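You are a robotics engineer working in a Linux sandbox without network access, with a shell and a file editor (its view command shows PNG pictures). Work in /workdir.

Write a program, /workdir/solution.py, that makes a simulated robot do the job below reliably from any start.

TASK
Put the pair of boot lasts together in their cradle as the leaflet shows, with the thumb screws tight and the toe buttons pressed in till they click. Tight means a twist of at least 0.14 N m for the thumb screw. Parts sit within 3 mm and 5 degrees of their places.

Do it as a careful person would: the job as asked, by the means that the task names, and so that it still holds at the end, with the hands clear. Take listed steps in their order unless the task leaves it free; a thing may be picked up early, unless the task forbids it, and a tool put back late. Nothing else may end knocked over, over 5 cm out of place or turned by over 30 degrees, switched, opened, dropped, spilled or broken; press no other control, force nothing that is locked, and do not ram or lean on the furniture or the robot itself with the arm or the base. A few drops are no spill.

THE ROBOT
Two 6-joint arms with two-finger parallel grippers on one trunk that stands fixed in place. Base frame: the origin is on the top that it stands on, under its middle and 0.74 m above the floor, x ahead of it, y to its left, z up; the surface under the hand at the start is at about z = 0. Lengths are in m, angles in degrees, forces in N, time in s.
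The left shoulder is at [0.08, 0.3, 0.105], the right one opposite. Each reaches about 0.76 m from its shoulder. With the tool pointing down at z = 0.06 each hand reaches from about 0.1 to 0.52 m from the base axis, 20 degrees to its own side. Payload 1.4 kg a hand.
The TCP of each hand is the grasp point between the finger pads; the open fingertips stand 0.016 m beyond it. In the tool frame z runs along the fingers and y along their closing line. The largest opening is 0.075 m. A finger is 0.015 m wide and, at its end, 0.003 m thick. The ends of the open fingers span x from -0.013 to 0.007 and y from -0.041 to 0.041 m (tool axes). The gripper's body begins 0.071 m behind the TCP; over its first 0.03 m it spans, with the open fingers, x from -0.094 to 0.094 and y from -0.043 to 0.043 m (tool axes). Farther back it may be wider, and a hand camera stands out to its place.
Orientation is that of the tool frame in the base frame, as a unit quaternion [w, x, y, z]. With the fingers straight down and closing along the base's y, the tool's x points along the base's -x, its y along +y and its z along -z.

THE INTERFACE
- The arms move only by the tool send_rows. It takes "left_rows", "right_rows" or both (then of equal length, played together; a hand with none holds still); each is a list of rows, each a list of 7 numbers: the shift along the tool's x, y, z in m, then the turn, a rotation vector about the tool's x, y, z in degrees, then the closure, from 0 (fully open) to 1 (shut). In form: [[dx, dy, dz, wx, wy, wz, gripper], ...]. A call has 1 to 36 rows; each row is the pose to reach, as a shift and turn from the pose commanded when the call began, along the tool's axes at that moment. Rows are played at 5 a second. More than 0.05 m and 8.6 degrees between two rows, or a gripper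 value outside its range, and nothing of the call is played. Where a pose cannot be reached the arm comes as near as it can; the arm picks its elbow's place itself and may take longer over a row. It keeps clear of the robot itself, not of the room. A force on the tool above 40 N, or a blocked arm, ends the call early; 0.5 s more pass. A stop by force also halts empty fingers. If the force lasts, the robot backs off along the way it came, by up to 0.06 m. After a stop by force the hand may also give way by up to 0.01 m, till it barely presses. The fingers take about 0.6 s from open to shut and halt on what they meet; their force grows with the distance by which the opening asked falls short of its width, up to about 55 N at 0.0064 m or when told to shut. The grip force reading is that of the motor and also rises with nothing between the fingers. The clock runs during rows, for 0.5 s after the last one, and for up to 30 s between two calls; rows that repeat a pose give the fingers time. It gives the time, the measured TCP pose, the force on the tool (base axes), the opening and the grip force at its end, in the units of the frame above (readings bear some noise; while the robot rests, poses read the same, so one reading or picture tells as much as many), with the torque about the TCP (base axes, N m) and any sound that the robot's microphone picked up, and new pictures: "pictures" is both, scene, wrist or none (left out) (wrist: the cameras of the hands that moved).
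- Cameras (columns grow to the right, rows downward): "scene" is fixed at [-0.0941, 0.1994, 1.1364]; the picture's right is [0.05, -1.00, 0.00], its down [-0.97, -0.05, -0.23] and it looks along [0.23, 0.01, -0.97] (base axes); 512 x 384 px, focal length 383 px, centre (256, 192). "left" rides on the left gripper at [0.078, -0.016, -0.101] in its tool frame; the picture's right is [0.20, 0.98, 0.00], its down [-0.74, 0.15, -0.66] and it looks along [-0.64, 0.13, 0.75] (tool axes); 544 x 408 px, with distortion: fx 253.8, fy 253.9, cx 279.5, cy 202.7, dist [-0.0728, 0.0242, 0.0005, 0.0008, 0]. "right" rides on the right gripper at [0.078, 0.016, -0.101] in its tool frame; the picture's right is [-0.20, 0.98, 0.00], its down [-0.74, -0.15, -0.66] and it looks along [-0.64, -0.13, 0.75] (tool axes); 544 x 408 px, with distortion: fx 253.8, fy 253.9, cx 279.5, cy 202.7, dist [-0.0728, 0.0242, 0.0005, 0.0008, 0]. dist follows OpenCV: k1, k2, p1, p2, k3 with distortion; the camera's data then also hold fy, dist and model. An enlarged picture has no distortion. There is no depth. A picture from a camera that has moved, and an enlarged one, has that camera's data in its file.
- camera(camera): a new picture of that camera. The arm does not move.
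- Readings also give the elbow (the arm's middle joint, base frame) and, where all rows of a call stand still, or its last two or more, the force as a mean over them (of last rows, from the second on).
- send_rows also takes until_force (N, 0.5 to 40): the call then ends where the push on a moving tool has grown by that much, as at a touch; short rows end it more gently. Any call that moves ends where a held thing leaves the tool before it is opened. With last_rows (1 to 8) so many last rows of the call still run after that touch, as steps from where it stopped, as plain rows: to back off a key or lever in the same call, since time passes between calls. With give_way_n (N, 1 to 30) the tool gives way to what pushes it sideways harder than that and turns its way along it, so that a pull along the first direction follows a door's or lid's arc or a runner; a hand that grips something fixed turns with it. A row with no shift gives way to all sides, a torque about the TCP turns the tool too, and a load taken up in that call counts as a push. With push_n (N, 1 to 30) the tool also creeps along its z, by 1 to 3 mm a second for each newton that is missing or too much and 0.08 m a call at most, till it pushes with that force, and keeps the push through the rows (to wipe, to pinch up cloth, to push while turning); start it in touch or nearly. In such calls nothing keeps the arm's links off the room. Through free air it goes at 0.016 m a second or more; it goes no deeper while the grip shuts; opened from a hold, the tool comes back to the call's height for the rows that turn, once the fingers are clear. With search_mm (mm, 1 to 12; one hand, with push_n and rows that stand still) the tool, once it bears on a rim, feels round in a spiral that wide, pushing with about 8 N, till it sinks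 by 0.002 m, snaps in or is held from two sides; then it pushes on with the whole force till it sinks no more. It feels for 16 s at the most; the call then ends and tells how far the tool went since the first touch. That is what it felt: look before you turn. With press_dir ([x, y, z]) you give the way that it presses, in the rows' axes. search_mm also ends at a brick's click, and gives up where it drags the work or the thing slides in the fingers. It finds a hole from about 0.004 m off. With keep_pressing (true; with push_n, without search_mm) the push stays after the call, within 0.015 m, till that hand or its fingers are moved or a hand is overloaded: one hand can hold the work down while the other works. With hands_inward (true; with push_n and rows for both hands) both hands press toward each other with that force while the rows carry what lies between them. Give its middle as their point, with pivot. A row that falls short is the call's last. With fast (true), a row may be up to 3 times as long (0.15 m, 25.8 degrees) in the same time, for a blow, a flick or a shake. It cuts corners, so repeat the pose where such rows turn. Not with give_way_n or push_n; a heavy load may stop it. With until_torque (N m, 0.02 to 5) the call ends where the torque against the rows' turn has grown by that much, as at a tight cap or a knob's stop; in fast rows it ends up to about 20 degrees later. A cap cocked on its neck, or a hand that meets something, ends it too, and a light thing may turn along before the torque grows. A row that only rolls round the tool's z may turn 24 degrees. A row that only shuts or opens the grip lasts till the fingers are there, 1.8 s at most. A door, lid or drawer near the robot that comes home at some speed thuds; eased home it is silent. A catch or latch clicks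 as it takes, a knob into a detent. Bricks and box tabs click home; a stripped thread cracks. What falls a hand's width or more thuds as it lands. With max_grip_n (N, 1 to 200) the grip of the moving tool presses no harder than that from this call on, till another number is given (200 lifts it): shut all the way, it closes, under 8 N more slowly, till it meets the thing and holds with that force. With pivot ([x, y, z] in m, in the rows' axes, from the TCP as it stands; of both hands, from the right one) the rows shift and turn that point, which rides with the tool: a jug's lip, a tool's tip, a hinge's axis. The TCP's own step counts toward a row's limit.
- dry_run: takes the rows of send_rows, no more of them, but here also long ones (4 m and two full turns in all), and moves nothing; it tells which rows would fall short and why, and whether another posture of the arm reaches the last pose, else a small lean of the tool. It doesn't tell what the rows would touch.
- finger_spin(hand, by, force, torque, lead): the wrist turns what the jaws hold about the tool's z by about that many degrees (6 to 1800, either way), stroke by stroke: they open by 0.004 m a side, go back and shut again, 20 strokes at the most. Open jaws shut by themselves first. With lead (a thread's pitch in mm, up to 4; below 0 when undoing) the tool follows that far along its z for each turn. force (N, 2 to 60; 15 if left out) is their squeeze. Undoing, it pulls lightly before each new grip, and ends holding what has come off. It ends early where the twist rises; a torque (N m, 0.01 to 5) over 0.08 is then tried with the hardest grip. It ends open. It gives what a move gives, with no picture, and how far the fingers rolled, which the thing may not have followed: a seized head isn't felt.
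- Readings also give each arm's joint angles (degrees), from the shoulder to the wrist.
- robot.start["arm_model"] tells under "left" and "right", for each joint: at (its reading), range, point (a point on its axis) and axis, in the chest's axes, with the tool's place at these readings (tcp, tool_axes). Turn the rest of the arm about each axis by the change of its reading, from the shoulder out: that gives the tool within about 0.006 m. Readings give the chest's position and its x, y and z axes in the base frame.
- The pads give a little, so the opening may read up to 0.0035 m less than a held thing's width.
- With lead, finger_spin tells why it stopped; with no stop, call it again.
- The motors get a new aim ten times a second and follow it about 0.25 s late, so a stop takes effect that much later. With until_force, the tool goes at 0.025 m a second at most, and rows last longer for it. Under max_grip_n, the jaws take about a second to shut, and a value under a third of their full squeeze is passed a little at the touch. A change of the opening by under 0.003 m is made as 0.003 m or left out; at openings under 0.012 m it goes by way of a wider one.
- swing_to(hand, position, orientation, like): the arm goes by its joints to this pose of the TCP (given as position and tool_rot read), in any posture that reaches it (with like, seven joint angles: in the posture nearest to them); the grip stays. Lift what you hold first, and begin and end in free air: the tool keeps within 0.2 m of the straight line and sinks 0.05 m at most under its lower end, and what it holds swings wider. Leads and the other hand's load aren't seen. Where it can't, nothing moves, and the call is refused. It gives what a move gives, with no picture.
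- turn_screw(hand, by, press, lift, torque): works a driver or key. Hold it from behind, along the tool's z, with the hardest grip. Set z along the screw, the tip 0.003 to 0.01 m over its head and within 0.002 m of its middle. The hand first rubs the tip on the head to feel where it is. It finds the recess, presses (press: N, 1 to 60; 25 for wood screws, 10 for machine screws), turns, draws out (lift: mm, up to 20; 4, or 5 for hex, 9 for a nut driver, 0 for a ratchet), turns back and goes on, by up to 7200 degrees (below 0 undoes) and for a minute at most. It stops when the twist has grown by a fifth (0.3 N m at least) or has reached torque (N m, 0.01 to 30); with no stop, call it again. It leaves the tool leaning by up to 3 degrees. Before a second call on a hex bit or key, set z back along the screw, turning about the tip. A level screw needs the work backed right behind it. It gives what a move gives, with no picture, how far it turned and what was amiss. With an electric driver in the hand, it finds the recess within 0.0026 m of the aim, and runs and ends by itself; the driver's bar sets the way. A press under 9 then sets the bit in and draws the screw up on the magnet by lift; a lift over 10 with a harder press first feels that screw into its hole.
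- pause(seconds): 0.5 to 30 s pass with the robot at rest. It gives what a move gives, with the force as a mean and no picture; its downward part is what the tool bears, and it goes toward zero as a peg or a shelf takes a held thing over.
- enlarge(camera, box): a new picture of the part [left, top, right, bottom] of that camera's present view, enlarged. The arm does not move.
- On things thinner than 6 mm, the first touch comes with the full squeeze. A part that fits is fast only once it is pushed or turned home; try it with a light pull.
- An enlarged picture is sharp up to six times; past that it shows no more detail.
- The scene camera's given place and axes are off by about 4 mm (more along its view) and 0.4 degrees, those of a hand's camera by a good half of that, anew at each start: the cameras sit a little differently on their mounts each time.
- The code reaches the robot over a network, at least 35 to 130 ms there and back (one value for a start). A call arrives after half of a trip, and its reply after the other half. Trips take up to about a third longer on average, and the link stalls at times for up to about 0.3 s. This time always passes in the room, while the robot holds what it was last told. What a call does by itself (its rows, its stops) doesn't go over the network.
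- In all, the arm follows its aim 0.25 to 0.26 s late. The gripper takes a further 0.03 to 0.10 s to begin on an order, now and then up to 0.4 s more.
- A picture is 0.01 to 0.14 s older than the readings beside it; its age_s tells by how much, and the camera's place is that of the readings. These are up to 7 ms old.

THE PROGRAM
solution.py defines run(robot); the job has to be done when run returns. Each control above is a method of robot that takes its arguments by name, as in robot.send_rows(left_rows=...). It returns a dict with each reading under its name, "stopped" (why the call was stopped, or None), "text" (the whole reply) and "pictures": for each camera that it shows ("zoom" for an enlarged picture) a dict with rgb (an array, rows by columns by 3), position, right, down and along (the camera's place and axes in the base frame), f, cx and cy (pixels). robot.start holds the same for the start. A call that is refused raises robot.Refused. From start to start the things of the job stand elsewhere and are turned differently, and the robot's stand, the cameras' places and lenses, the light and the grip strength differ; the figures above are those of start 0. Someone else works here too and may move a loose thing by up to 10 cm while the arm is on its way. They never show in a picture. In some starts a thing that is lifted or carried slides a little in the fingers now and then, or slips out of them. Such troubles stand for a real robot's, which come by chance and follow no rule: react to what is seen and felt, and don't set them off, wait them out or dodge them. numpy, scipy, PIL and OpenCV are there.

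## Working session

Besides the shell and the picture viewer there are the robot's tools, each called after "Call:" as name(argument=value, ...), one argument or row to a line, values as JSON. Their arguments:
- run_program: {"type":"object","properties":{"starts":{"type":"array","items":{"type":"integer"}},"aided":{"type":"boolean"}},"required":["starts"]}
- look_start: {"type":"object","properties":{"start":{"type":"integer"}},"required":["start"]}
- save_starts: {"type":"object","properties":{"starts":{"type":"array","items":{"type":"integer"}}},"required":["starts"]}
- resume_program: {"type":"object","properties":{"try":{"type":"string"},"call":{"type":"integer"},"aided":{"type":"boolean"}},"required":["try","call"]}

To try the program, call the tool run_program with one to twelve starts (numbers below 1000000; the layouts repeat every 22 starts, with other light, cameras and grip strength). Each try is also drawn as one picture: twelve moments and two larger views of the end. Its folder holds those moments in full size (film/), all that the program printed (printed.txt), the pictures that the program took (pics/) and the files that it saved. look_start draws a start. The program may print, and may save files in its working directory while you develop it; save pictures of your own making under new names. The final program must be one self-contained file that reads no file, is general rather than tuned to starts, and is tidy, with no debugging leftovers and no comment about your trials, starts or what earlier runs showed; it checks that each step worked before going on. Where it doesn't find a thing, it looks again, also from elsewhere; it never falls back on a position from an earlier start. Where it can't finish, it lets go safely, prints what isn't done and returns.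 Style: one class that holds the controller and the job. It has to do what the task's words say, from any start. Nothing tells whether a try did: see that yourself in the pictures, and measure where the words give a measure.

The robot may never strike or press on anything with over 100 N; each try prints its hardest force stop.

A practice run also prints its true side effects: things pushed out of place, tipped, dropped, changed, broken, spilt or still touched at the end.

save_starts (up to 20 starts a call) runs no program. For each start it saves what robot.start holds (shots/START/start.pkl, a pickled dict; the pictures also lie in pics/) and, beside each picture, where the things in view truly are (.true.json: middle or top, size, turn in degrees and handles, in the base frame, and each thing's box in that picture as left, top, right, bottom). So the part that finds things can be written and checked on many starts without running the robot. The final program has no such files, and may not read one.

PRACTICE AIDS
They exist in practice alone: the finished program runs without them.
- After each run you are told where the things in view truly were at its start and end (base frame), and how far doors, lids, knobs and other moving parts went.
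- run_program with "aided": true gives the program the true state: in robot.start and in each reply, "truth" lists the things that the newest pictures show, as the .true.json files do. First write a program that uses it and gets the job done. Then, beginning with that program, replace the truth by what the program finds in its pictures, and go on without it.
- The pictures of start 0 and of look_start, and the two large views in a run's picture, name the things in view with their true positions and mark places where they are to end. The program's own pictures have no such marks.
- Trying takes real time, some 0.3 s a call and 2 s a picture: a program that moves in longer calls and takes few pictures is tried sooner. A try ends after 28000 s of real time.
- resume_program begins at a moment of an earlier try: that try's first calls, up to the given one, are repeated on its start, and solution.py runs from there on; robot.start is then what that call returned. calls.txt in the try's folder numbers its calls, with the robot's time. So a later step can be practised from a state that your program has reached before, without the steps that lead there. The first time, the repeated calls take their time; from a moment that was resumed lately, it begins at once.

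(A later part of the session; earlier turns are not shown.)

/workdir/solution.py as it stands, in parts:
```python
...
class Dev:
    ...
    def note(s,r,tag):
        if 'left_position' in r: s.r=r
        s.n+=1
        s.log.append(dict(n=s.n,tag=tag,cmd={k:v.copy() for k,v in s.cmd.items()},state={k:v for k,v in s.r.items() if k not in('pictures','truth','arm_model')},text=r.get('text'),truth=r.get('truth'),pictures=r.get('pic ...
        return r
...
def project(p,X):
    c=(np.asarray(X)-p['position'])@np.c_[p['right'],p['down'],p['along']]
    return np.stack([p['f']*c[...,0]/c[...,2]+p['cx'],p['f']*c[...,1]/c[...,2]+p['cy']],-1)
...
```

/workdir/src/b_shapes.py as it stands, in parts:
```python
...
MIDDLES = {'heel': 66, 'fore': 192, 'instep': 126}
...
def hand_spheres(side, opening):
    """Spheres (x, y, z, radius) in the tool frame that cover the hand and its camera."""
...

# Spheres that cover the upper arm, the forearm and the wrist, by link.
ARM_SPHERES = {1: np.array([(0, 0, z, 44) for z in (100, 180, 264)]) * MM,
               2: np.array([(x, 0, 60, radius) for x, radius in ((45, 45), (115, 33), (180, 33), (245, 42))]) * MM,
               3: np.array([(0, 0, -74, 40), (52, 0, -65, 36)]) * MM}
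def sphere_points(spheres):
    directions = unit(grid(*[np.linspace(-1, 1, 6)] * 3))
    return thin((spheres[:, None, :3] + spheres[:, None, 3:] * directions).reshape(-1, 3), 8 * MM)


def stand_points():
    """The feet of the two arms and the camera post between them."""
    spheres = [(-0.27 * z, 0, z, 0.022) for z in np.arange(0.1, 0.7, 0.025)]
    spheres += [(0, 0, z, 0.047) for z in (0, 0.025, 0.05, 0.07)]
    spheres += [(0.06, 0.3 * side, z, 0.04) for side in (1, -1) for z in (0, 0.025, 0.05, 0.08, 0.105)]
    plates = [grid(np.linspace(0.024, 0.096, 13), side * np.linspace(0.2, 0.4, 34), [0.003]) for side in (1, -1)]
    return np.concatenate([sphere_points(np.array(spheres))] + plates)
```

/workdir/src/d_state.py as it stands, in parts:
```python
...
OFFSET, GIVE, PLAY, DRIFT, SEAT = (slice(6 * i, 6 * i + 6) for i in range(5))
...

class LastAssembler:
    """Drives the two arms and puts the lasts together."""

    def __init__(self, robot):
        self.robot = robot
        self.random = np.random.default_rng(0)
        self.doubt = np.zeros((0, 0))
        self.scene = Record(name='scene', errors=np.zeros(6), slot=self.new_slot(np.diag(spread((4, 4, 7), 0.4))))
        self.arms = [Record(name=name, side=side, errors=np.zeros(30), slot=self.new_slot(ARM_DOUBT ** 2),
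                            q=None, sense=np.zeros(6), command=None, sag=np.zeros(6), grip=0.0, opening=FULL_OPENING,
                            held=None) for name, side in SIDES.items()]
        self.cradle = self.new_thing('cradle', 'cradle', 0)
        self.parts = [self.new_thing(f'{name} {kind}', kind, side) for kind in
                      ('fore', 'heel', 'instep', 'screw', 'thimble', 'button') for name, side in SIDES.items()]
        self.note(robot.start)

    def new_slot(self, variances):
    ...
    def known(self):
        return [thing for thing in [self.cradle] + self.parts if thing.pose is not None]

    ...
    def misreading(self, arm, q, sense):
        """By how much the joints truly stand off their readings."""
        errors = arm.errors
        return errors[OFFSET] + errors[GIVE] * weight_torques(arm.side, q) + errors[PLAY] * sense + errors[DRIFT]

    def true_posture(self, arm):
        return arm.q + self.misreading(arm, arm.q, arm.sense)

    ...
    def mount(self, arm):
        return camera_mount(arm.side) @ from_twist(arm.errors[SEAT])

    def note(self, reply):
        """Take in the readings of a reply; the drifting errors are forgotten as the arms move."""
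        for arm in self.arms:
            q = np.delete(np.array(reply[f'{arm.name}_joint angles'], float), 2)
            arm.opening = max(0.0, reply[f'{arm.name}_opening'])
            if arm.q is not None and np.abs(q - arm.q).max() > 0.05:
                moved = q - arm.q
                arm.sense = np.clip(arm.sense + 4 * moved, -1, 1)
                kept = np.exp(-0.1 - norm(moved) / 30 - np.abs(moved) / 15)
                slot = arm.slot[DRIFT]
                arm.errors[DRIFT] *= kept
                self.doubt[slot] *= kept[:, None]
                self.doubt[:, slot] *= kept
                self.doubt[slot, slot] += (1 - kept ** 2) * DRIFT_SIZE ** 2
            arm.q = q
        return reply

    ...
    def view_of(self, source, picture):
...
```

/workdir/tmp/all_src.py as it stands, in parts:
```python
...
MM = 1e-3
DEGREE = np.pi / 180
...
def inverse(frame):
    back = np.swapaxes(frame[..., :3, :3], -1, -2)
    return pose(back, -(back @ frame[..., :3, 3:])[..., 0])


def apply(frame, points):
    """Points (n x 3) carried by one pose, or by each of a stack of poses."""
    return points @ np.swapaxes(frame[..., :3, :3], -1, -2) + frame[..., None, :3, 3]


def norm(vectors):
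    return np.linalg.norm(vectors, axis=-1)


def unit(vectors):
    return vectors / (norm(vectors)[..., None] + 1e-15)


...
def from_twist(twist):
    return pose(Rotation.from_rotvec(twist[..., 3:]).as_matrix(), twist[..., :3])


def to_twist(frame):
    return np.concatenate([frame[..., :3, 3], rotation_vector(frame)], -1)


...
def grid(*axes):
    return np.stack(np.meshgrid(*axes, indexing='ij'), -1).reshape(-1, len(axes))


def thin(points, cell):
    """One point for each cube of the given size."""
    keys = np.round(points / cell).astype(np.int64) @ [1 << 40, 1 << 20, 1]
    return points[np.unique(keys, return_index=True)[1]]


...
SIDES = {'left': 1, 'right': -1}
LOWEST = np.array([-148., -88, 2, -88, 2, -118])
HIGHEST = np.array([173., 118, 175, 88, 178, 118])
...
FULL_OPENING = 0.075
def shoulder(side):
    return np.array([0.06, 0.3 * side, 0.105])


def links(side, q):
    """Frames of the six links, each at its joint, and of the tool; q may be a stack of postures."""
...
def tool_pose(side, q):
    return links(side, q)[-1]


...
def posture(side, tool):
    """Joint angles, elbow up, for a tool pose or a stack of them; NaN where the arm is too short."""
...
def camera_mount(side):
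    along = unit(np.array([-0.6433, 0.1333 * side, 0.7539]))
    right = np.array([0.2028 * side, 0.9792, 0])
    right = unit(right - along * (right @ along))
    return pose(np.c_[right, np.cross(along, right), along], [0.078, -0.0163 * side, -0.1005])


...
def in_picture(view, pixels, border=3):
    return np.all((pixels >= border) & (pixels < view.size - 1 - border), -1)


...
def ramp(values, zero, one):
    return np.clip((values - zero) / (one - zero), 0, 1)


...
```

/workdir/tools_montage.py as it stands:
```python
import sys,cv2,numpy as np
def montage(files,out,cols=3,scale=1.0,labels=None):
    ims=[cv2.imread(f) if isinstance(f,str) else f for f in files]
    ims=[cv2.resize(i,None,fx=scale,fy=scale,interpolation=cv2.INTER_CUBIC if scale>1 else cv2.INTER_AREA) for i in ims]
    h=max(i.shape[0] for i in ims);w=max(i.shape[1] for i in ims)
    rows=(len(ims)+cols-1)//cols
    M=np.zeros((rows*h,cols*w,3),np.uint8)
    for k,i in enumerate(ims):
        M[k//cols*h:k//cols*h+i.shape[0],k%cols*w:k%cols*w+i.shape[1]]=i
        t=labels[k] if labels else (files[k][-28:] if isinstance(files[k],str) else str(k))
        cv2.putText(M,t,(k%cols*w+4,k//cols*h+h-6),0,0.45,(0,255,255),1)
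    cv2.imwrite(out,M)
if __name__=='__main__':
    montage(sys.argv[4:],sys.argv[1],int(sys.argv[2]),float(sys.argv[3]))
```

View /workdir/tmp/m.png

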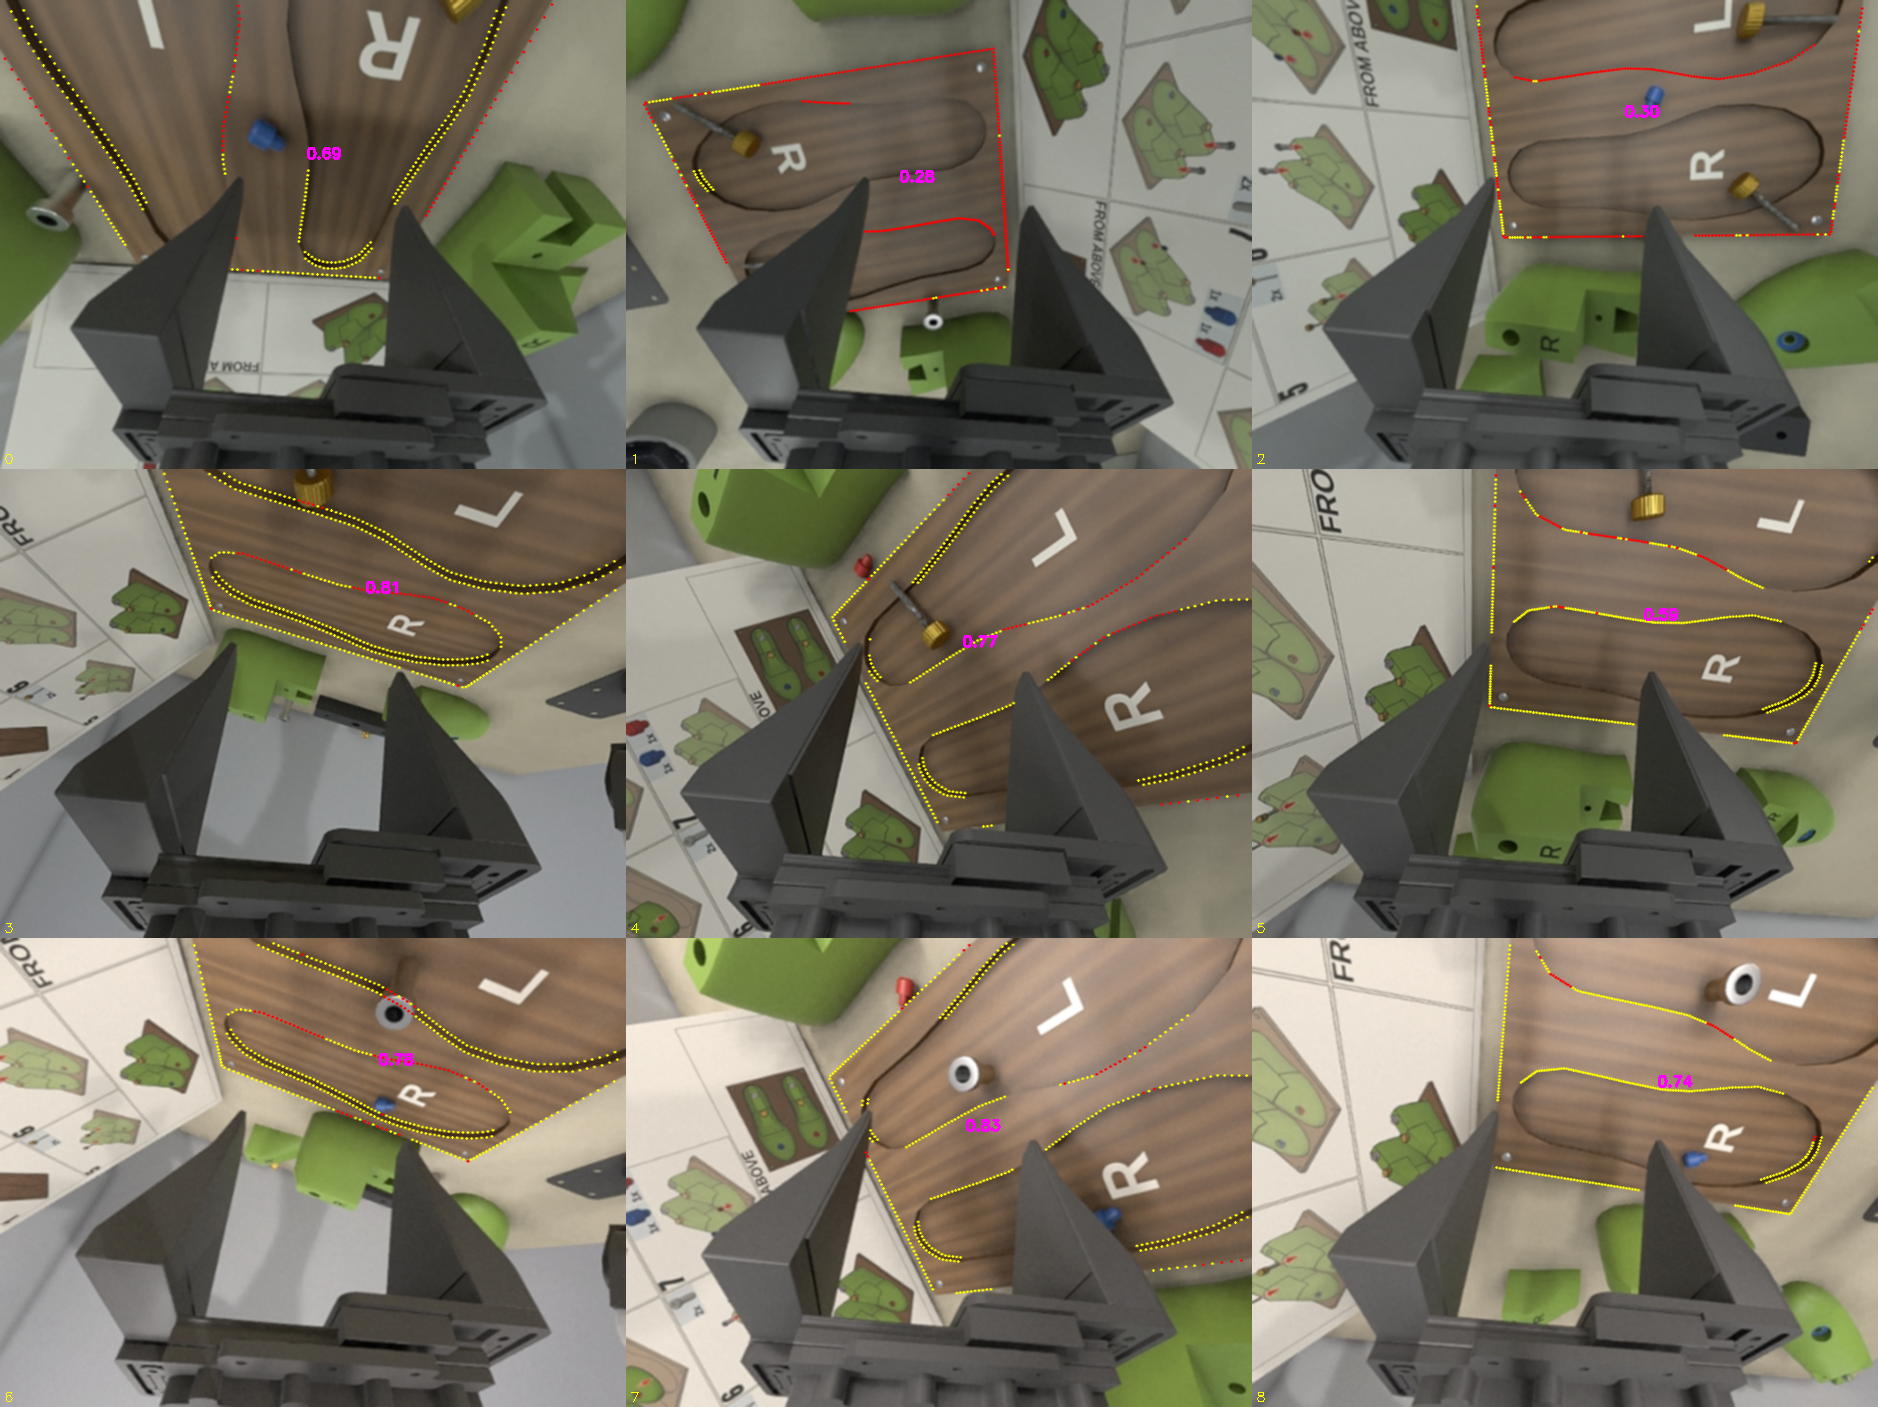

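```bash
cd /workdir/src; cat > e_motion.py <<'E'

    # ------------------------------------------------------------------------------- room to move

    def arm_spheres(self, arm, postures, in_hand):
        """Centres and radii of spheres given in the tool frame, followed by those of the arm's links."""
        frames = links(arm.side, postures)
        groups = {6: in_hand, **ARM_SPHERES}
        return (np.concatenate([apply(frames[link], spheres[:, :3]) for link, spheres in groups.items()], -2),
                np.concatenate([spheres[:, 3] for spheres in groups.values()]))

    def room(self, arm, without=(), floor=0.0):
        """Everything that this arm has to keep clear of."""
        other = self.arms[arm is self.arms[0]]
        spheres = np.column_stack(self.arm_spheres(other, self.true_posture(other), hand_spheres(other.side, 0.075)))
        clouds = [self.stand, sphere_points(spheres[spheres[:, 3] > 9 * MM] + [0, 0, 0, 0.015]),
                  self.clutter_points()]
        clouds += [apply(thing.pose, thing.shape.points) for thing in self.known()
                   if thing.holder is None and not any(thing is skipped for skipped in without)]
        return Record(tree=cKDTree(np.concatenate(clouds), balanced_tree=False), floor=floor)

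    def gaps(self, arm, postures, room, in_hand):
        """Free distance round each sphere of hand and arm, for each of a stack of true postures."""
        centres, radii = self.arm_spheres(arm, postures, in_hand)
        free = np.minimum(room.tree.query(centres, distance_upper_bound=0.085, eps=0.1)[0], 0.085)
        free = np.minimum(free, np.minimum(centres[..., 2] - room.floor, self.wall - centres[..., 1]))
        upper_arm, hand = links(arm.side, postures)[1], slice(len(in_hand))
        local = apply(inverse(upper_arm), centres[..., hand, :])
        local[..., 2] -= np.clip(local[..., 2], 0, 0.264)
        free[..., hand] = np.minimum(free[..., hand], norm(local) - 0.04)
        return free - radii

    def within_limits(self, arm, postures):
        """Degrees that true postures have to spare; negative out of reach or close above the shoulder."""
        spare = np.full(postures.shape[:-1], -99.0)
        sound = ~np.isnan(postures).any(-1)
        q = postures[sound] - arm.errors[OFFSET]
        wrist = links(arm.side, q)
        ahead = np.sum((wrist[4][..., :3, 3] - shoulder(arm.side)) * wrist[0][..., :3, 0], -1)
        spare[sound] = np.minimum(np.minimum(q - LOWEST, HIGHEST - q).min(-1), (ahead - 0.06) * 300)
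        return spare

    def carried(self, arm, opening=None):
        """Spheres of the hand and of what it holds."""
        spheres = hand_spheres(arm.side, arm.opening if opening is None else opening)
        if arm.held is None:
            return spheres
        points = apply(arm.held.pose, thin(arm.held.shape.points, 0.016 if arm.held.kind in MIDDLES else 0.008))
        return np.r_[spheres, np.c_[points, np.full(len(points), 3 * MM)]]

    def free_way(self, arm, start, end, room, in_hand, margin):
        """Whether the straight way in joint space keeps the margin, or no less than its two ends do."""
        shares = np.linspace(0, 1, 3 + int(np.abs(end - start) @ JOINT_LEVERS / 0.03))
        postures = start + np.outer(shares, end - start)
        if self.within_limits(arm, postures)[1:-1].min() < 0:
            return False
        gaps = self.gaps(arm, postures, room, in_hand)
        travel = shares[:, None] * (np.abs(end - start) @ JOINT_LEVERS)
        needed = np.minimum(gaps[0] + 0.1 * travel, gaps[-1] + 0.1 * travel[::-1]) - 3 * MM
        return bool(np.all(gaps >= np.minimum(margin, needed)))

    def route(self, arm, goal, room, in_hand, margin=0.022):
        """Postures from the present one to the goal by a short free way, or None."""
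        start = self.true_posture(arm)
        if self.free_way(arm, start, goal, room, in_hand, margin):
            return [start, goal]
        scales = self.random.uniform(0.15, 1, (900, 1))
        stops = start + self.random.random((900, 1)) * (goal - start)
        stops += scales * (self.random.normal(size=(900, 6)) * [12, 14, 14, 18, 12, 25] + [0, -14, -14, 0, 0, 0])
        stops = stops[self.within_limits(arm, stops) > 2]
        stops = stops[self.gaps(arm, stops, room, in_hand).min(1) > margin + 5 * MM]
        outward, inward = (np.abs(stops - end) @ JOINT_LEVERS for end in (start, goal))
        firsts, lasts = [], []
        for stop in stops[np.argsort(outward + inward)[:90]]:
            first, last = (self.free_way(arm, end, stop, room, in_hand, margin) for end in (start, goal))
            if first and last:
                return [start, stop, goal]
            for a, b in [(stop, b) for b in lasts[:3] if first] + [(a, stop) for a in firsts[:3] if last]:
                if self.free_way(arm, a, b, room, in_hand, margin):
                    return [start, a, b, goal]
            firsts += [stop] * first
            lasts += [stop] * last
        return None

    # ------------------------------------------------------------------------------- moving

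    def resync(self, arm):
        """Make the commanded pose known again, by commanding the pose that the arm reads."""
        arm.command = tool_pose(arm.side, np.clip(arm.q, LOWEST + 0.5, HIGHEST - 0.5))
        x, y, z, w = Rotation.from_matrix(arm.command[:3, :3]).as_quat().tolist()
        try:
            self.note(self.robot.swing_to(hand=arm.name, position=arm.command[:3, 3].tolist(),
                                          orientation=[w, x, y, z], like=np.insert(arm.q, 2, 0).tolist()))
        except self.robot.Refused:
            return
        arm.sag = np.zeros(6)

    def send(self, arm, commands, **options):
        """Play commanded tool poses as rows; gives the last reply, with 'complete' false if it ended early."""
        for first in range(0, len(commands), 36):
            twists = to_twist(inverse(arm.command) @ commands[first:first + 36])
            rows = np.c_[twists[:, :3], twists[:, 3:] / DEGREE, np.full(len(twists), arm.grip)].tolist()
            reply = self.note(self.robot.send_rows(**{f'{arm.name}_rows': rows}, pictures='none', **options))
            reply['complete'] = not reply['stopped'] and 'out of reach' not in reply['text']
            if not reply['complete']:
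                arm.command = tool_pose(arm.side, arm.q + arm.sag)
                break
            arm.command = commands[first:first + 36][-1]
        return reply

    def commands_for(self, arm, postures):
        """Tool poses to command so that the arm truly takes these postures."""
        readings = postures - self.misreading(arm, postures, arm.sense)
        return tool_pose(arm.side, np.clip(readings + arm.sag, LOWEST + 0.3, HIGHEST - 0.3))

    def paced(self, commands, speed):
        """Rows along a finely sampled way that start and end gently; speed is in metres a second."""
        steps = to_twist(inverse(commands[:-1]) @ commands[1:])
        rows = np.maximum(norm(steps[:, :3]) / (speed / 5), norm(steps[:, 3:]) / (min(8, 2 + 30 * speed) * DEGREE))
        rows = np.r_[0, np.cumsum(rows + 1e-9)]
        count = int(np.ceil(rows[-1] + min(1.3, rows[-1])))
        pace = np.minimum(1, 0.55 * np.minimum(np.arange(count) + 1, count - np.arange(count) - 0.2))
        where = np.interp(np.cumsum(pace) / pace.sum() * rows[-1], rows, np.arange(len(rows)))
        before = np.minimum(where.astype(int), len(steps) - 1)
        return commands[before] @ from_twist(steps[before] * (where - before)[:, None])

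    def follow(self, arm, legs, speed, hold=1, **options):
        """Move along legs of true postures, each finely sampled, slowing down between them."""
        rows, last = [], arm.command
        for leg in legs:
            commands = self.commands_for(arm, leg)
            miss = to_twist(inverse(commands[0]) @ last)
            rows.append(self.paced(commands @ from_twist(np.outer(np.linspace(1, 0, len(leg)), miss)), speed))
            last = rows[-1][-1]
        return self.send(arm, np.concatenate(rows + [last[None]] * hold), **options)

    def travel(self, arm, goal, room=None, speed=0.22):
        """Go to a true posture through free air; false if there is no way or the arm was stopped."""
        room, in_hand = room or self.room(arm), self.carried(arm, max(arm.opening, FULL_OPENING * (1 - arm.grip)))
        stops = self.route(arm, goal, room, in_hand) or self.route(arm, goal, room, in_hand, 0.012)
        if stops is None:
            return False
        reply = self.follow(arm, [np.linspace(a, b, 40) for a, b in zip(stops, stops[1:])], speed)
        if not reply['complete']:
            self.resync(arm)
        return reply['complete']
E
cat > f_search.py <<'E'

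    # ------------------------------------------------------------------------------- looking

    def photograph(self, source):
        return self.view_of(source, self.note(self.robot.camera(camera=source.name))['pictures'][source.name])

    def zoom(self, view, points):
        """An enlarged picture round these points of the room, or None if it would show no more than the view."""
        pixels = project(view, apply(inverse(view.camera), points))
        pixels = pixels[in_picture(view, pixels, 0)]
        if len(pixels) == 0:
            return None
        low, high = pixels.min(0), pixels.max(0)
        half = view.size / 2 * max(1 / 5, np.max((high - low + 24) / view.size))
        if half[0] > 0.4 * view.size[0]:
            return None
        middle = np.clip((low + high) / 2, half, view.size - half)
        box = np.r_[np.ceil(middle - half), np.floor(middle + half)].astype(int).tolist()
        reply = self.note(self.robot.enlarge(camera=view.source.name, box=box))
        return self.view_of(view.source, reply['pictures']['zoom'])

    def lookouts(self, arm, room, count=6000, around=None):
        """Random free postures of an arm with closed fingers; near a place in the room if one is given."""
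        q = self.random.uniform([-150, -35, 25, 15, 40, -110], [150, 60, 150, 84, 140, 110], (count, 6))
        q = q[self.within_limits(arm, q) > 3]
        cameras = tool_pose(arm.side, q) @ self.mount(arm)
        keep = cameras[:, 2, 2] < -0.25
        if around is not None:
            seen = apply(inverse(cameras), around[None])[:, 0]
            keep &= (seen[:, 2] > 0.7 * norm(seen)) & (seen[:, 1] < 0)
            keep &= norm(seen) <= np.sort(norm(seen[keep]))[:700].max(initial=0)
        q = q[keep][:1500]
        return q[self.gaps(arm, q, room, self.carried(arm, 0.0)).min(1) > 0.025][:450]

    def sight(self, arm, postures, points):
        """Pixels to the millimetre at which each posture's camera would show each point; 0 where it would not."""
        cameras = tool_pose(arm.side, postures) @ self.mount(arm)
        seen = apply(inverse(cameras), points).astype(np.float32)
        depth = np.maximum(seen[..., 2], 0.02)
        across, down = seen[..., 0] / depth, seen[..., 1] / depth
        shown = (np.abs(across) < 0.9) & (down > -0.68) & (down < np.minimum(0.35, 1.2 * np.abs(across) - 0.3))
        spheres = [(0.06, 0.3 * side, z, 0.045) for side in (1, -1) for z in (0.03, 0.1)]
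        spheres += [(-0.27 * z, 0, z, 0.045) for z in (0.03, 0.1, 0.17)]
        spheres += [(*centre, radius) for thing in self.known() if thing.kind in MIDDLES and thing.holder is None
                    for centre, radius in zip(apply(thing.pose, BULK[thing.kind][:, :3]), BULK[thing.kind][:, 3])]
        spheres = np.array(spheres)
        spheres = spheres[np.max(norm(spheres[:, None, :3] - points), 1) > 1.3 * spheres[:, 3]]
        own, radii = self.arm_spheres(arm, postures, np.zeros((0, 4)))
        centres = apply(inverse(cameras), np.concatenate([np.tile(spheres[:, :3], (len(own), 1, 1)), own[:, :3]], 1))
        distance, rays = norm(seen), unit(seen)
        for centre, radius in zip(np.moveaxis(centres.astype(np.float32), 1, 0), np.r_[spheres[:, 3], radii]):
            along = (rays @ centre[..., None])[..., 0]
            shown &= (along < 0) | (along > distance) | (np.sum(centre ** 2, -1)[:, None] - along ** 2 > radius ** 2)
        steepness = np.clip((cameras[:, None, 2, 3] - points[:, 2]) / distance, 0, 1)
        return shown * 0.254 / distance * np.sqrt(steepness)

    def clutter_points(self):
        return np.array([(x, y, max(0, 1.456 * (x - self.far))) for x in np.arange(self.far, self.far + 0.2, 0.01)
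                         for y in np.arange(-0.8, 0.8, 0.015)])
E
python3 - <<'E'
s=open('d_state.py').read()
s=s.replace("        self.note(robot.start)\n","        self.stand = stand_points()\n        self.wall, self.far = 0.52, 0.43\n        self.note(robot.start)\n")
s=s.replace("\n\nclass LastAssembler","""
# How far the hand goes, roughly, for one degree of each joint.
JOINT_LEVERS = np.array([0.4, 0.4, 0.35, 0.25, 0.2, 0.13]) * DEGREE


class LastAssembler""")
open('d_state.py','w').write(s)
s=open('b_shapes.py').read()
s=s.replace("# Spheres that cover the upper arm","""# Spheres that stand for the blocks where they may hide something.
BULK = {'heel': np.array([(-30, 0, 30, 38), (-10, 0, 70, 36), (35, 0, 25, 38)]) * MM,
        'fore': np.array([(-25, 0, 18, 44), (25, 0, 8, 42)]) * MM, 'instep': np.array([(-8, 0, 14, 38)]) * MM}

# Spheres that cover the upper arm""").replace("for z in (100, 180, 264)","for z in (140, 200, 264)")
open('b_shapes.py','w').write(s)
E
cat > ../dev/rec.py <<'E'


import pickle, time
np.set_printoptions(precision=3,suppress=True,linewidth=170)
class Rec:
    "logs all calls"
    def __init__(s,robot):
        s.r=robot;s.start=robot.start;s.Refused=robot.Refused;s.log=[];s.tag='';s.truth={};s.add('start',{},robot.start)
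    def add(s,n,kw,r):
        for th in r.get('truth') or []:
            key=[k for k,t in s.truth.items() if t['name']==th['name'] and (np.linalg.norm(np.subtract(t['centre'],th['centre']))<.01 or th['name'] not in('thumb screw','steel thimble','leaflet','black tread block'))]
            s.truth[key[0] if key else len(s.truth)]=th
        e=dict(r);e['call']=n;e['kw']=kw;e['tag']=s.tag;e.pop('arm_model',None)
        e['pictures']={k:{**p,'rgb':cv2.imencode('.png',p['rgb'])[1]} for k,p in (r.get('pictures') or {}).items()}
        s.log.append(e)
    def __getattr__(s,n):
        def f(**kw):
            r=getattr(s.r,n)(**kw);s.add(n,kw,r)
            if r.get('stopped') or 'out of reach' in r['text']:print('STOP',len(s.log)-1,s.tag,r.get('stopped'),[l[:150] for l in r['text'].split('\n') if 'reach' in l][:1])
            return r
        return f
    def save(s): pickle.dump((s.log,list(s.truth.values())),open('log.pkl','wb'))
E
cat > ../dev/x1.py <<'E'
def run(robot):
    R=Rec(robot)
    try: go(R)
    finally: R.save()
def go(R):
    J=LastAssembler(R);t0=time.time()
    for a in J.arms:
        J.resync(a);a.grip=1.0
        q=J.true_posture(a);J.follow(a,[np.linspace(q,[0 if a.side>0 else 20,-10,60,70,90,0],40)],.22)
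    R.tag='scene';J.photograph(J.scene)
    cells=grid(np.arange(-.08,.63,.025),np.arange(-.33,.8,.025),[0.01])
    cells=cells[(norm(cells[:,:2])>.05)&(norm(np.abs(cells[:,:2])-[.06,.3])>.05)];want=np.ones(len(cells))
    R.tag='survey'
    for a,n in zip(J.arms,(11,4)):
        room=J.room(a,floor=.11);Q=J.lookouts(a,room);S=ramp(J.sight(a,Q,cells),.3,.75)*.85
        for k in range(n):
            gain=S@want;cost=.8+np.abs(Q-a.q)@JOINT_LEVERS;i=np.argmax(gain/cost)
            if J.travel(a,Q[i],room):
                J.photograph(a);want*=1-S[i]
            else: print('no way');S[i]=0
        print(a.name,len(Q),want.mean().round(2),round(time.time()-t0))
        if a.side<0:J.travel(a,np.array([20,-10,60,70,90,0.]),room);break
        for th in list(R.truth.values()):
            if any(k in th['name'] for k in('screw','thimble','button')):
                c=np.array(th['centre']);Q=J.lookouts(a,room,20000,c)
                if len(Q)==0:continue
                s=J.sight(a,Q,c[None])[:,0];i=np.argmax(s/(3+np.abs(Q-a.q)@JOINT_LEVERS));R.tag='close '+th['name']
                if J.travel(a,Q[i],room):
                    v=J.photograph(a);J.zoom(v,c+grid(*[[-.035,.035]]*3))
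        R.tag='survey';J.travel(a,np.array([0,-10,60,70,90,0.]),room)
E
cat > ../dev/mk.sh <<'E'
#!/bin/bash
cd /workdir; cat src/[a-w]_*.py dev/rec.py dev/$1 > solution.py; python3 -m py_compile solution.py
E
chmod +x ../dev/mk.sh; ../dev/mk.sh x1.py
cat > ../dev/mock.py <<'E'
"kinematic stand-in for the robot, to shake out coding errors"
from lib import *
class Mock:
    class Refused(Exception):pass
    def __init__(s,n):
        s.start=pickle.load(open(f'/workdir/shots/{n}/start.pkl','rb'));s.st=dict(s.start);s.n=0;s.rows=0
        s.T={h:tool_pose(sd,np.delete(s.st[h+'_joint angles'],2)) for h,sd in SIDES.items()}
        import json;s.st['truth']=s.start['truth']=json.load(open(f'/workdir/shots/{n}/pics/000_scene.true.json'))['things']
    def rep(s,p={}):
        for h,sd in SIDES.items():s.st[h+'_joint angles']=np.insert(posture(sd,s.T[h]),2,0).tolist()
        return {**s.st,'stopped':None,'text':'','pictures':p}
    def swing_to(s,hand,position,orientation,like):
        s.T[hand]=tool_pose(SIDES[hand],np.delete(like,2));return s.rep()
    def send_rows(s,**kw):
        for h in SIDES:
            if h+'_rows' in kw:
                r=np.array(kw[h+'_rows']);P=from_twist(np.c_[r[:,:3],r[:,3:6]*DEGREE]);d=to_twist(inverse(np.r_[np.eye(4)[None],P[:-1]])@P)
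                assert len(r)<=36 and norm(d[:,:3]).max()<.05 and norm(d[:,3:]).max()<8.6*DEGREE,(norm(d[:,:3]).max(),norm(d[:,3:]).max()/DEGREE)
                s.T[h]=s.T[h]@P[-1];s.rows+=len(r);s.st[h+'_opening']=.075*(1-r[-1,6])
        return s.rep()
    def pic(s,c):
        p=dict(s.start['pictures'][c])
        if c!='scene':C=s.T[c]@camera_mount(SIDES[c]);p.update(position=C[:3,3],right=C[:3,0],down=C[:3,1],along=C[:3,2])
        return p
    def camera(s,camera):return s.rep({camera:s.pic(camera)})
    def enlarge(s,camera,box):return s.rep({'zoom':s.pic(camera)})
E
cd ../dev; export OMP_NUM_THREADS=1 OPENBLAS_NUM_THREADS=1; cat > t.py <<'E'
from mock import *
import runpy;os.chdir('/workdir/tmp');m=Mock(10);t=time.time();runpy.run_path('/workdir/solution.py')['run'](m);print(m.rows/5,time.time()-t)
E
python3 t.py
```

```text
left 150 0.45 0
right 332 0.38 2
61.2 1.7030065059661865
```

Call:
run_program(
  starts=[7,8,13,16],
  aided=true,
)

```text
start 7: the program crashed; ended at 8 s after 5 calls; force stops 0; side effects: none; picture: runs/011_start7/film.png
truly, at the start (base frame, m): left forepart middle [0.202, -0.07, 0.031], turned -177.0 degrees; left heel part middle [0.367, -0.064, 0.049], turned -177.0 degrees; left instep block middle [0.398, -0.198, 0.024], turned -154.0 degrees; steel thimble middle [0.098, 0.074, 0.021], turned -66.0 degrees; right forepart middle [0.211, 0.329, 0.031], turned -79.0 degrees; right heel part middle [0.367, 0.324, 0.049], turned 177.0 degrees; right instep block middle [0.44, 0.447, 0.024], turned 165.0 degrees; steel thimble middle [-0.015, 0.308, 0.021], turned 127.0 degrees; thumb screw middle [0.052, -0.103, 0.007], turned 173.0 degrees; red toe button middle [0.222, 0.065, 0.012], turned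 26.0 degrees; thumb screw middle [0.157, 0.21, 0.015], turned 141.0 degrees; guide pin middle [0.418, -0.308, 0.027], turned 90.0 degrees; thumb nut middle [0.418, -0.368, 0.027], turned 90.0 degrees; black tread block middle [0.336, -0.301, 0.01], turned -101.0 degrees; brass size insert middle [0.335, -0.385, 0.008], turned -90.0 degrees; orange tread block middle [0.25, -0.3, 0.01], turned -43.0 degrees
truly, at the end (base frame, m): left forepart middle [0.202, -0.07, 0.031], turned -177.0 degrees; left heel part middle [0.367, -0.064, 0.049], turned -177.0 degrees; left instep block middle [0.398, -0.198, 0.024], turned -154.0 degrees; steel thimble middle [0.098, 0.074, 0.021], turned -66.0 degrees; right forepart middle [0.211, 0.329, 0.031], turned -79.0 degrees; right heel part middle [0.367, 0.324, 0.049], turned 177.0 degrees; right instep block middle [0.44, 0.447, 0.024], turned 165.0 degrees; steel thimble middle [-0.015, 0.308, 0.021], turned 127.0 degrees; thumb screw middle [0.052, -0.103, 0.007], turned 173.0 degrees; red toe button middle [0.222, 0.065, 0.012], turned 26.0 degrees; thumb screw middle [0.157, 0.21, 0.015], turned 141.0 degrees; guide pin middle [0.418, -0.308, 0.027], turned 90.0 degrees; black tread block middle [0.336, -0.301, 0.01], turned -101.0 degrees; thumb nut middle [0.418, -0.368, 0.027], turned 90.0 degrees; orange tread block middle [0.25, -0.3, 0.01], turned -43.0 degrees; leaflet middle [0.547, 0.13, 0.133], turned -90.0 degrees
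Traceback (most recent call last):
  File "solution.py", line 1014, in run
    try: go(R)
         ~~^^^
  File "solution.py", line 1021, in go
    R.tag='scene';J.photograph(J.scene)
                  ~~~~~~~~~~~~^^^^^^^^^
  File "solution.py", line 935, in photograph
    return self.view_of(source, self.note(self.robot.camera(camera=source.name))['pictures'][source.name])
                                ~~~~~~~~~^^^^^^^^^^^^^^^^^^^^^^^^^^^^^^^^^^^^^^^
  File "solution.py", line 683, in note
    q = np.delete(np.array(reply[f'{arm.name}_joint angles'], float), 2)
                           ~~~~~^^^^^^^^^^^^^^^^^^^^^^^^^^^^
KeyError: 'left_joint angles'

start 8: the program crashed; ended at 7 s after 5 calls; force stops 0; side effects: none; picture: runs/011_start8/film.png
truly, at the start (base frame, m): left forepart middle [0.232, 0.102, 0.031], turned 40.0 degrees; left heel part middle [0.417, 0.086, 0.049], turned -177.0 degrees; left instep block middle [0.436, -0.065, 0.024], turned 176.0 degrees; steel thimble middle [0.391, 0.15, 0.021], turned -2.0 degrees; right forepart middle [0.195, 0.475, 0.031], turned 26.0 degrees; right heel part middle [0.414, 0.467, 0.049], turned 174.0 degrees; right instep block middle [0.498, 0.579, 0.024], turned -178.0 degrees; steel thimble middle [0.139, 0.671, 0.021], turned -114.0 degrees; thumb screw middle [0.235, 0.236, 0.015], turned 174.0 degrees; red toe button middle [0.322, -0.126, 0.007], turned -113.0 degrees; blue toe button middle [0.332, 0.282, 0.019], turned 152.0 degrees; brass size insert middle [0.385, -0.235, 0.008], turned -90.0 degrees; thumb nut middle [0.468, -0.218, 0.027], turned 90.0 degrees; black tread block middle [0.301, -0.235, 0.01], turned -97.0 degrees; guide pin middle [0.468, -0.158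, 0.027], turned 90.0 degrees; blue mould frame middle [0.418, -0.45, 0.016], turned -90.0 degrees
truly, at the end (base frame, m): left forepart middle [0.232, 0.102, 0.031], turned 40.0 degrees; left heel part middle [0.417, 0.086, 0.049], turned -177.0 degrees; left instep block middle [0.436, -0.065, 0.024], turned 176.0 degrees; steel thimble middle [0.391, 0.15, 0.021], turned -2.0 degrees; right forepart middle [0.195, 0.475, 0.031], turned 26.0 degrees; right heel part middle [0.414, 0.467, 0.049], turned 174.0 degrees; right instep block middle [0.498, 0.579, 0.024], turned -178.0 degrees; steel thimble middle [0.139, 0.671, 0.021], turned -114.0 degrees; thumb screw middle [0.235, 0.236, 0.015], turned 174.0 degrees; red toe button middle [0.322, -0.126, 0.007], turned -113.0 degrees; blue toe button middle [0.332, 0.282, 0.019], turned 152.0 degrees; leaflet middle [0.597, 0.28, 0.133], turned -90.0 degrees; thumb nut middle [0.468, -0.218, 0.027], turned 90.0 degrees; guide pin middle [0.468, -0.158, 0.027], turned 90.0 degrees; brass size insert middle [0.385, -0.235, 0.008], turned -90.0 degrees; black tread block middle [0.386, -0.151, 0.01], turned -101.0 degrees
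Traceback (most recent call last):
  File "solution.py", line 1014, in run
    try: go(R)
         ~~^^^
  File "solution.py", line 1021, in go
    R.tag='scene';J.photograph(J.scene)
                  ~~~~~~~~~~~~^^^^^^^^^
  File "solution.py", line 935, in photograph
    return self.view_of(source, self.note(self.robot.camera(camera=source.name))['pictures'][source.name])
                                ~~~~~~~~~^^^^^^^^^^^^^^^^^^^^^^^^^^^^^^^^^^^^^^^
  File "solution.py", line 683, in note
    q = np.delete(np.array(reply[f'{arm.name}_joint angles'], float), 2)
                           ~~~~~^^^^^^^^^^^^^^^^^^^^^^^^^^^^
KeyError: 'left_joint angles'

start 13: the program crashed; ended at 8 s after 5 calls; force stops 0; side effects: none; picture: runs/011_start13/film.png
truly, at the start (base frame, m): left forepart middle [0.169, 0.08, 0.031], turned 3.0 degrees; left heel part middle [0.381, 0.095, 0.049], turned -17.0 degrees; left instep block middle [0.469, -0.038, 0.024], turned 176.0 degrees; steel thimble middle [0.387, -0.093, 0.021], turned 126.0 degrees; right forepart middle [0.183, 0.5, 0.031], turned -5.0 degrees; right heel part middle [0.378, 0.464, 0.049], turned 172.0 degrees; right instep block middle [0.427, 0.564, 0.024], turned -174.0 degrees; steel thimble middle [0.573, 0.615, 0.021], turned 1.0 degrees; thumb screw middle [0.22, -0.08, 0.007], turned -151.0 degrees; red toe button middle [0.212, 0.217, 0.012], turned -150.0 degrees; thumb screw middle [0.577, 0.54, 0.007], turned -53.0 degrees; blue toe button middle [0.166, 0.261, 0.007], turned 178.0 degrees; brass size insert middle [0.385, -0.235, 0.008], turned -90.0 degrees; thumb nut middle [0.468, -0.218, 0.027], turned 90.0 degrees; black tread block middle [0.301, -0.235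, 0.01], turned -97.0 degrees; guide pin middle [0.468, -0.158, 0.027], turned 90.0 degrees
truly, at the end (base frame, m): left forepart middle [0.169, 0.08, 0.031], turned 3.0 degrees; left heel part middle [0.381, 0.095, 0.049], turned -17.0 degrees; right forepart middle [0.183, 0.5, 0.031], turned -5.0 degrees; right heel part middle [0.378, 0.464, 0.049], turned 172.0 degrees; right instep block middle [0.427, 0.564, 0.024], turned -174.0 degrees; steel thimble middle [0.573, 0.615, 0.021], turned 1.0 degrees; red toe button middle [0.212, 0.217, 0.012], turned -150.0 degrees; thumb screw middle [0.577, 0.54, 0.007], turned -53.0 degrees; blue toe button middle [0.166, 0.261, 0.007], turned 178.0 degrees; thumb nut middle [0.468, -0.218, 0.027], turned 90.0 degrees; guide pin middle [0.468, -0.158, 0.027], turned 90.0 degrees; brass size insert middle [0.385, -0.235, 0.008], turned -90.0 degrees; black tread block middle [0.301, -0.235, 0.01], turned -97.0 degrees; leaflet middle [0.594, 0.262, 0.133], turned -93.0 degrees
Traceback (most recent call last):
  File "solution.py", line 1014, in run
    try: go(R)
         ~~^^^
  File "solution.py", line 1021, in go
    R.tag='scene';J.photograph(J.scene)
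                  ~~~~~~~~~~~~^^^^^^^^^
  File "solution.py", line 935, in photograph
    return self.view_of(source, self.note(self.robot.camera(camera=source.name))['pictures'][source.name])
                                ~~~~~~~~~^^^^^^^^^^^^^^^^^^^^^^^^^^^^^^^^^^^^^^^
  File "solution.py", line 683, in note
    q = np.delete(np.array(reply[f'{arm.name}_joint angles'], float), 2)
                           ~~~~~^^^^^^^^^^^^^^^^^^^^^^^^^^^^
KeyError: 'left_joint angles'

start 16: the program crashed; ended at 7 s after 5 calls; force stops 0; side effects: none; picture: runs/011_start16/film.png
truly, at the start (base frame, m): left forepart middle [0.21, 0.197, 0.031], turned 26.0 degrees; left heel part middle [0.395, 0.172, 0.049], turned -171.0 degrees; left instep block middle [0.422, 0.064, 0.024], turned 174.0 degrees; steel thimble middle [0.341, 0.01, 0.021], turned -46.0 degrees; right forepart middle [0.074, 0.455, 0.031], turned 145.0 degrees; right heel part middle [0.392, 0.544, 0.049], turned 163.0 degrees; steel thimble middle [0.3, 0.769, 0.021], turned 156.0 degrees; thumb screw middle [0.409, 0.339, 0.013], turned -4.0 degrees; blue toe button middle [0.525, 0.621, 0.007], turned 85.0 degrees; blue mould frame middle [0.418, -0.35, 0.016], turned -90.0 degrees; brass size insert middle [0.385, -0.135, 0.008], turned -90.0 degrees; leaflet middle [0.588, 0.373, 0.133], turned -92.0 degrees; leaflet middle [0.597, -0.35, 0.133], turned -90.0 degrees; thumb nut middle [0.468, -0.118, 0.027], turned 90.0 degrees; black tread block middle [0.301, -0.135, 0.01], turned -97.0 degrees; black tread block middle [0.215, -0.136, 0.01], turned -56.0 degrees
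truly, at the end (base frame, m): left forepart middle [0.21, 0.197, 0.031], turned 26.0 degrees; left heel part middle [0.395, 0.172, 0.049], turned -171.0 degrees; left instep block middle [0.422, 0.064, 0.024], turned 174.0 degrees; right forepart middle [0.074, 0.455, 0.031], turned 145.0 degrees; right heel part middle [0.392, 0.544, 0.049], turned 163.0 degrees; right instep block middle [0.44, 0.697, 0.024], turned -167.0 degrees; thumb screw middle [0.409, 0.339, 0.013], turned -4.0 degrees; blue toe button middle [0.525, 0.621, 0.007], turned 85.0 degrees; leaflet middle [0.588, 0.373, 0.133], turned -92.0 degrees; thumb nut middle [0.468, -0.118, 0.027], turned 90.0 degrees; brass size insert middle [0.385, -0.135, 0.008], turned -90.0 degrees; black tread block middle [0.301, -0.135, 0.01], turned -97.0 degrees; blue mould frame middle [0.418, -0.35, 0.016], turned -90.0 degrees; leaflet middle [0.597, -0.35, 0.133], turned -90.0 degrees; black tread block middle [0.21, -0.048, 0.01], turned -117.0 degrees
Traceback (most recent call last):
  File "solution.py", line 1014, in run
    try: go(R)
         ~~^^^
  File "solution.py", line 1021, in go
    R.tag='scene';J.photograph(J.scene)
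                  ~~~~~~~~~~~~^^^^^^^^^
  File "solution.py", line 935, in photograph
    return self.view_of(source, self.note(self.robot.camera(camera=source.name))['pictures'][source.name])
                                ~~~~~~~~~^^^^^^^^^^^^^^^^^^^^^^^^^^^^^^^^^^^^^^^
  File "solution.py", line 683, in note
    q = np.delete(np.array(reply[f'{arm.name}_joint angles'], float), 2)
                           ~~~~~^^^^^^^^^^^^^^^^^^^^^^^^^^^^
KeyError: 'left_joint angles'
```

```bash
cd /workdir/dev; cat >> lib.py <<'E'
def load(run):
    L,T=pickle.load(open(glob.glob(f'/workdir/runs/{run}*/log.pkl')[0] if '_' not in run else f'/workdir/runs/{run}/log.pkl','rb'))
    for e in L:
        for p in e['pictures'].values():p['rgb']=cv2.imdecode(p['rgb'],-1)
    return L,T
E
rm -f ../tmp/m.png; cat > t.py <<'E'
from lib import *
L,T=load('011_start16')
montage([p['rgb'][...,::-1] for e in L if e['tag']=='survey' for p in e['pictures'].values()],'/workdir/tmp/m.png',4,.85)
E
python3 t.py
```

```text
Traceback (most recent call last):
  File "/workdir/dev/t.py", line 3, in <module>
    montage([p['rgb'][...,::-1] for e in L if e['tag']=='survey' for p in e['pictures'].values()],'/workdir/tmp/m.png',4,.85)
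    ~~~~~~~^^^^^^^^^^^^^^^^^^^^^^^^^^^^^^^^^^^^^^^^^^^^^^^^^^^^^^^^^^^^^^^^^^^^^^^^^^^^^^^^^^^^^^^^^^^^^^^^^^^^^^^^^^^^^^^^^^
  File "/workdir/tools_montage.py", line 5, in montage
    h=max(i.shape[0] for i in ims);w=max(i.shape[1] for i in ims)
ValueError: max() iterable argument is empty
```

View /workdir/tmp/m.png

```text
The path /workdir/tmp/m.png does not exist. Please provide a valid path.
```

```bash
cd /workdir/src; sed -i "s/self.note(self.robot.camera(camera=source.name))\['pictures'\]/self.robot.camera(camera=source.name)['pictures']/; s/reply = self.note(self.robot.enlarge(camera=view.source.name, box=box))/reply = self.robot.enlarge(camera=view.source.name, box=box)/" f_search.py; sed -i "s/return s.rep({camera:s.pic(camera)})/return {'text':'','pictures':{camera:s.pic(camera)}}/; s/return s.rep({'zoom':s.pic(camera)})/return {'text':'','pictures':{'zoom':s.pic(camera)}}/" ../dev/mock.py; ../dev/mk.sh x1.py; wc -l *.py
```

```text
  171 a_kin.py
  245 b_shapes.py
  195 c_vision.py
  174 d_state.py
  145 e_motion.py
   59 f_search.py
  989 total
```

Call:
run_program(
  starts=[16],
  aided=true,
)

```text
start 16: the program ran to its end; ended at 77 s after 52 calls; force stops 0; side effects: none; picture: runs/012_start16/film.png
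truly, at the start (base frame, m): left forepart middle [0.21, 0.197, 0.031], turned 26.0 degrees; left heel part middle [0.395, 0.172, 0.049], turned -171.0 degrees; left instep block middle [0.422, 0.064, 0.024], turned 174.0 degrees; steel thimble middle [0.341, 0.01, 0.021], turned -46.0 degrees; right forepart middle [0.074, 0.455, 0.031], turned 145.0 degrees; right heel part middle [0.392, 0.544, 0.049], turned 163.0 degrees; steel thimble middle [0.3, 0.769, 0.021], turned 156.0 degrees; thumb screw middle [0.409, 0.339, 0.013], turned -4.0 degrees; blue toe button middle [0.525, 0.621, 0.007], turned 85.0 degrees; blue mould frame middle [0.418, -0.35, 0.016], turned -90.0 degrees; brass size insert middle [0.385, -0.135, 0.008], turned -90.0 degrees; leaflet middle [0.588, 0.373, 0.133], turned -92.0 degrees; leaflet middle [0.597, -0.35, 0.133], turned -90.0 degrees; thumb nut middle [0.468, -0.118, 0.027], turned 90.0 degrees; black tread block middle [0.301, -0.135, 0.01], turned -97.0 degrees; black tread block middle [0.215, -0.136, 0.01], turned -56.0 degrees
truly, at the end (base frame, m): left forepart middle [0.21, 0.197, 0.031], turned 26.0 degrees; left heel part middle [0.395, 0.172, 0.049], turned -171.0 degrees; left instep block middle [0.422, 0.064, 0.024], turned 174.0 degrees; steel thimble middle [0.341, 0.01, 0.021], turned -46.0 degrees; right forepart middle [0.074, 0.455, 0.031], turned 145.0 degrees; right heel part middle [0.392, 0.544, 0.049], turned 163.0 degrees; right instep block middle [0.44, 0.697, 0.024], turned -167.0 degrees; thumb screw middle [0.409, 0.339, 0.013], turned -4.0 degrees; red toe button middle [0.289, 0.009, 0.007], turned 71.0 degrees; leaflet middle [0.588, 0.373, 0.133], turned -92.0 degrees; thumb nut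 middle [0.468, -0.118, 0.027], turned 90.0 degrees; brass size insert middle [0.385, -0.135, 0.008], turned -90.0 degrees; black tread block middle [0.301, -0.135, 0.01], turned -97.0 degrees; guide pin middle [0.468, -0.058, 0.027], turned 90.0 degrees; blue mould frame middle [0.418, -0.35, 0.016], turned -90.0 degrees; black tread block middle [0.386, -0.051, 0.01], turned -101.0 degrees
left 150 0.45 45
right 326 0.38 79
```

```bash
cd /workdir/dev; sed -i 's/011_/012_/' t.py; python3 t.py
```

```text
(no output)
```

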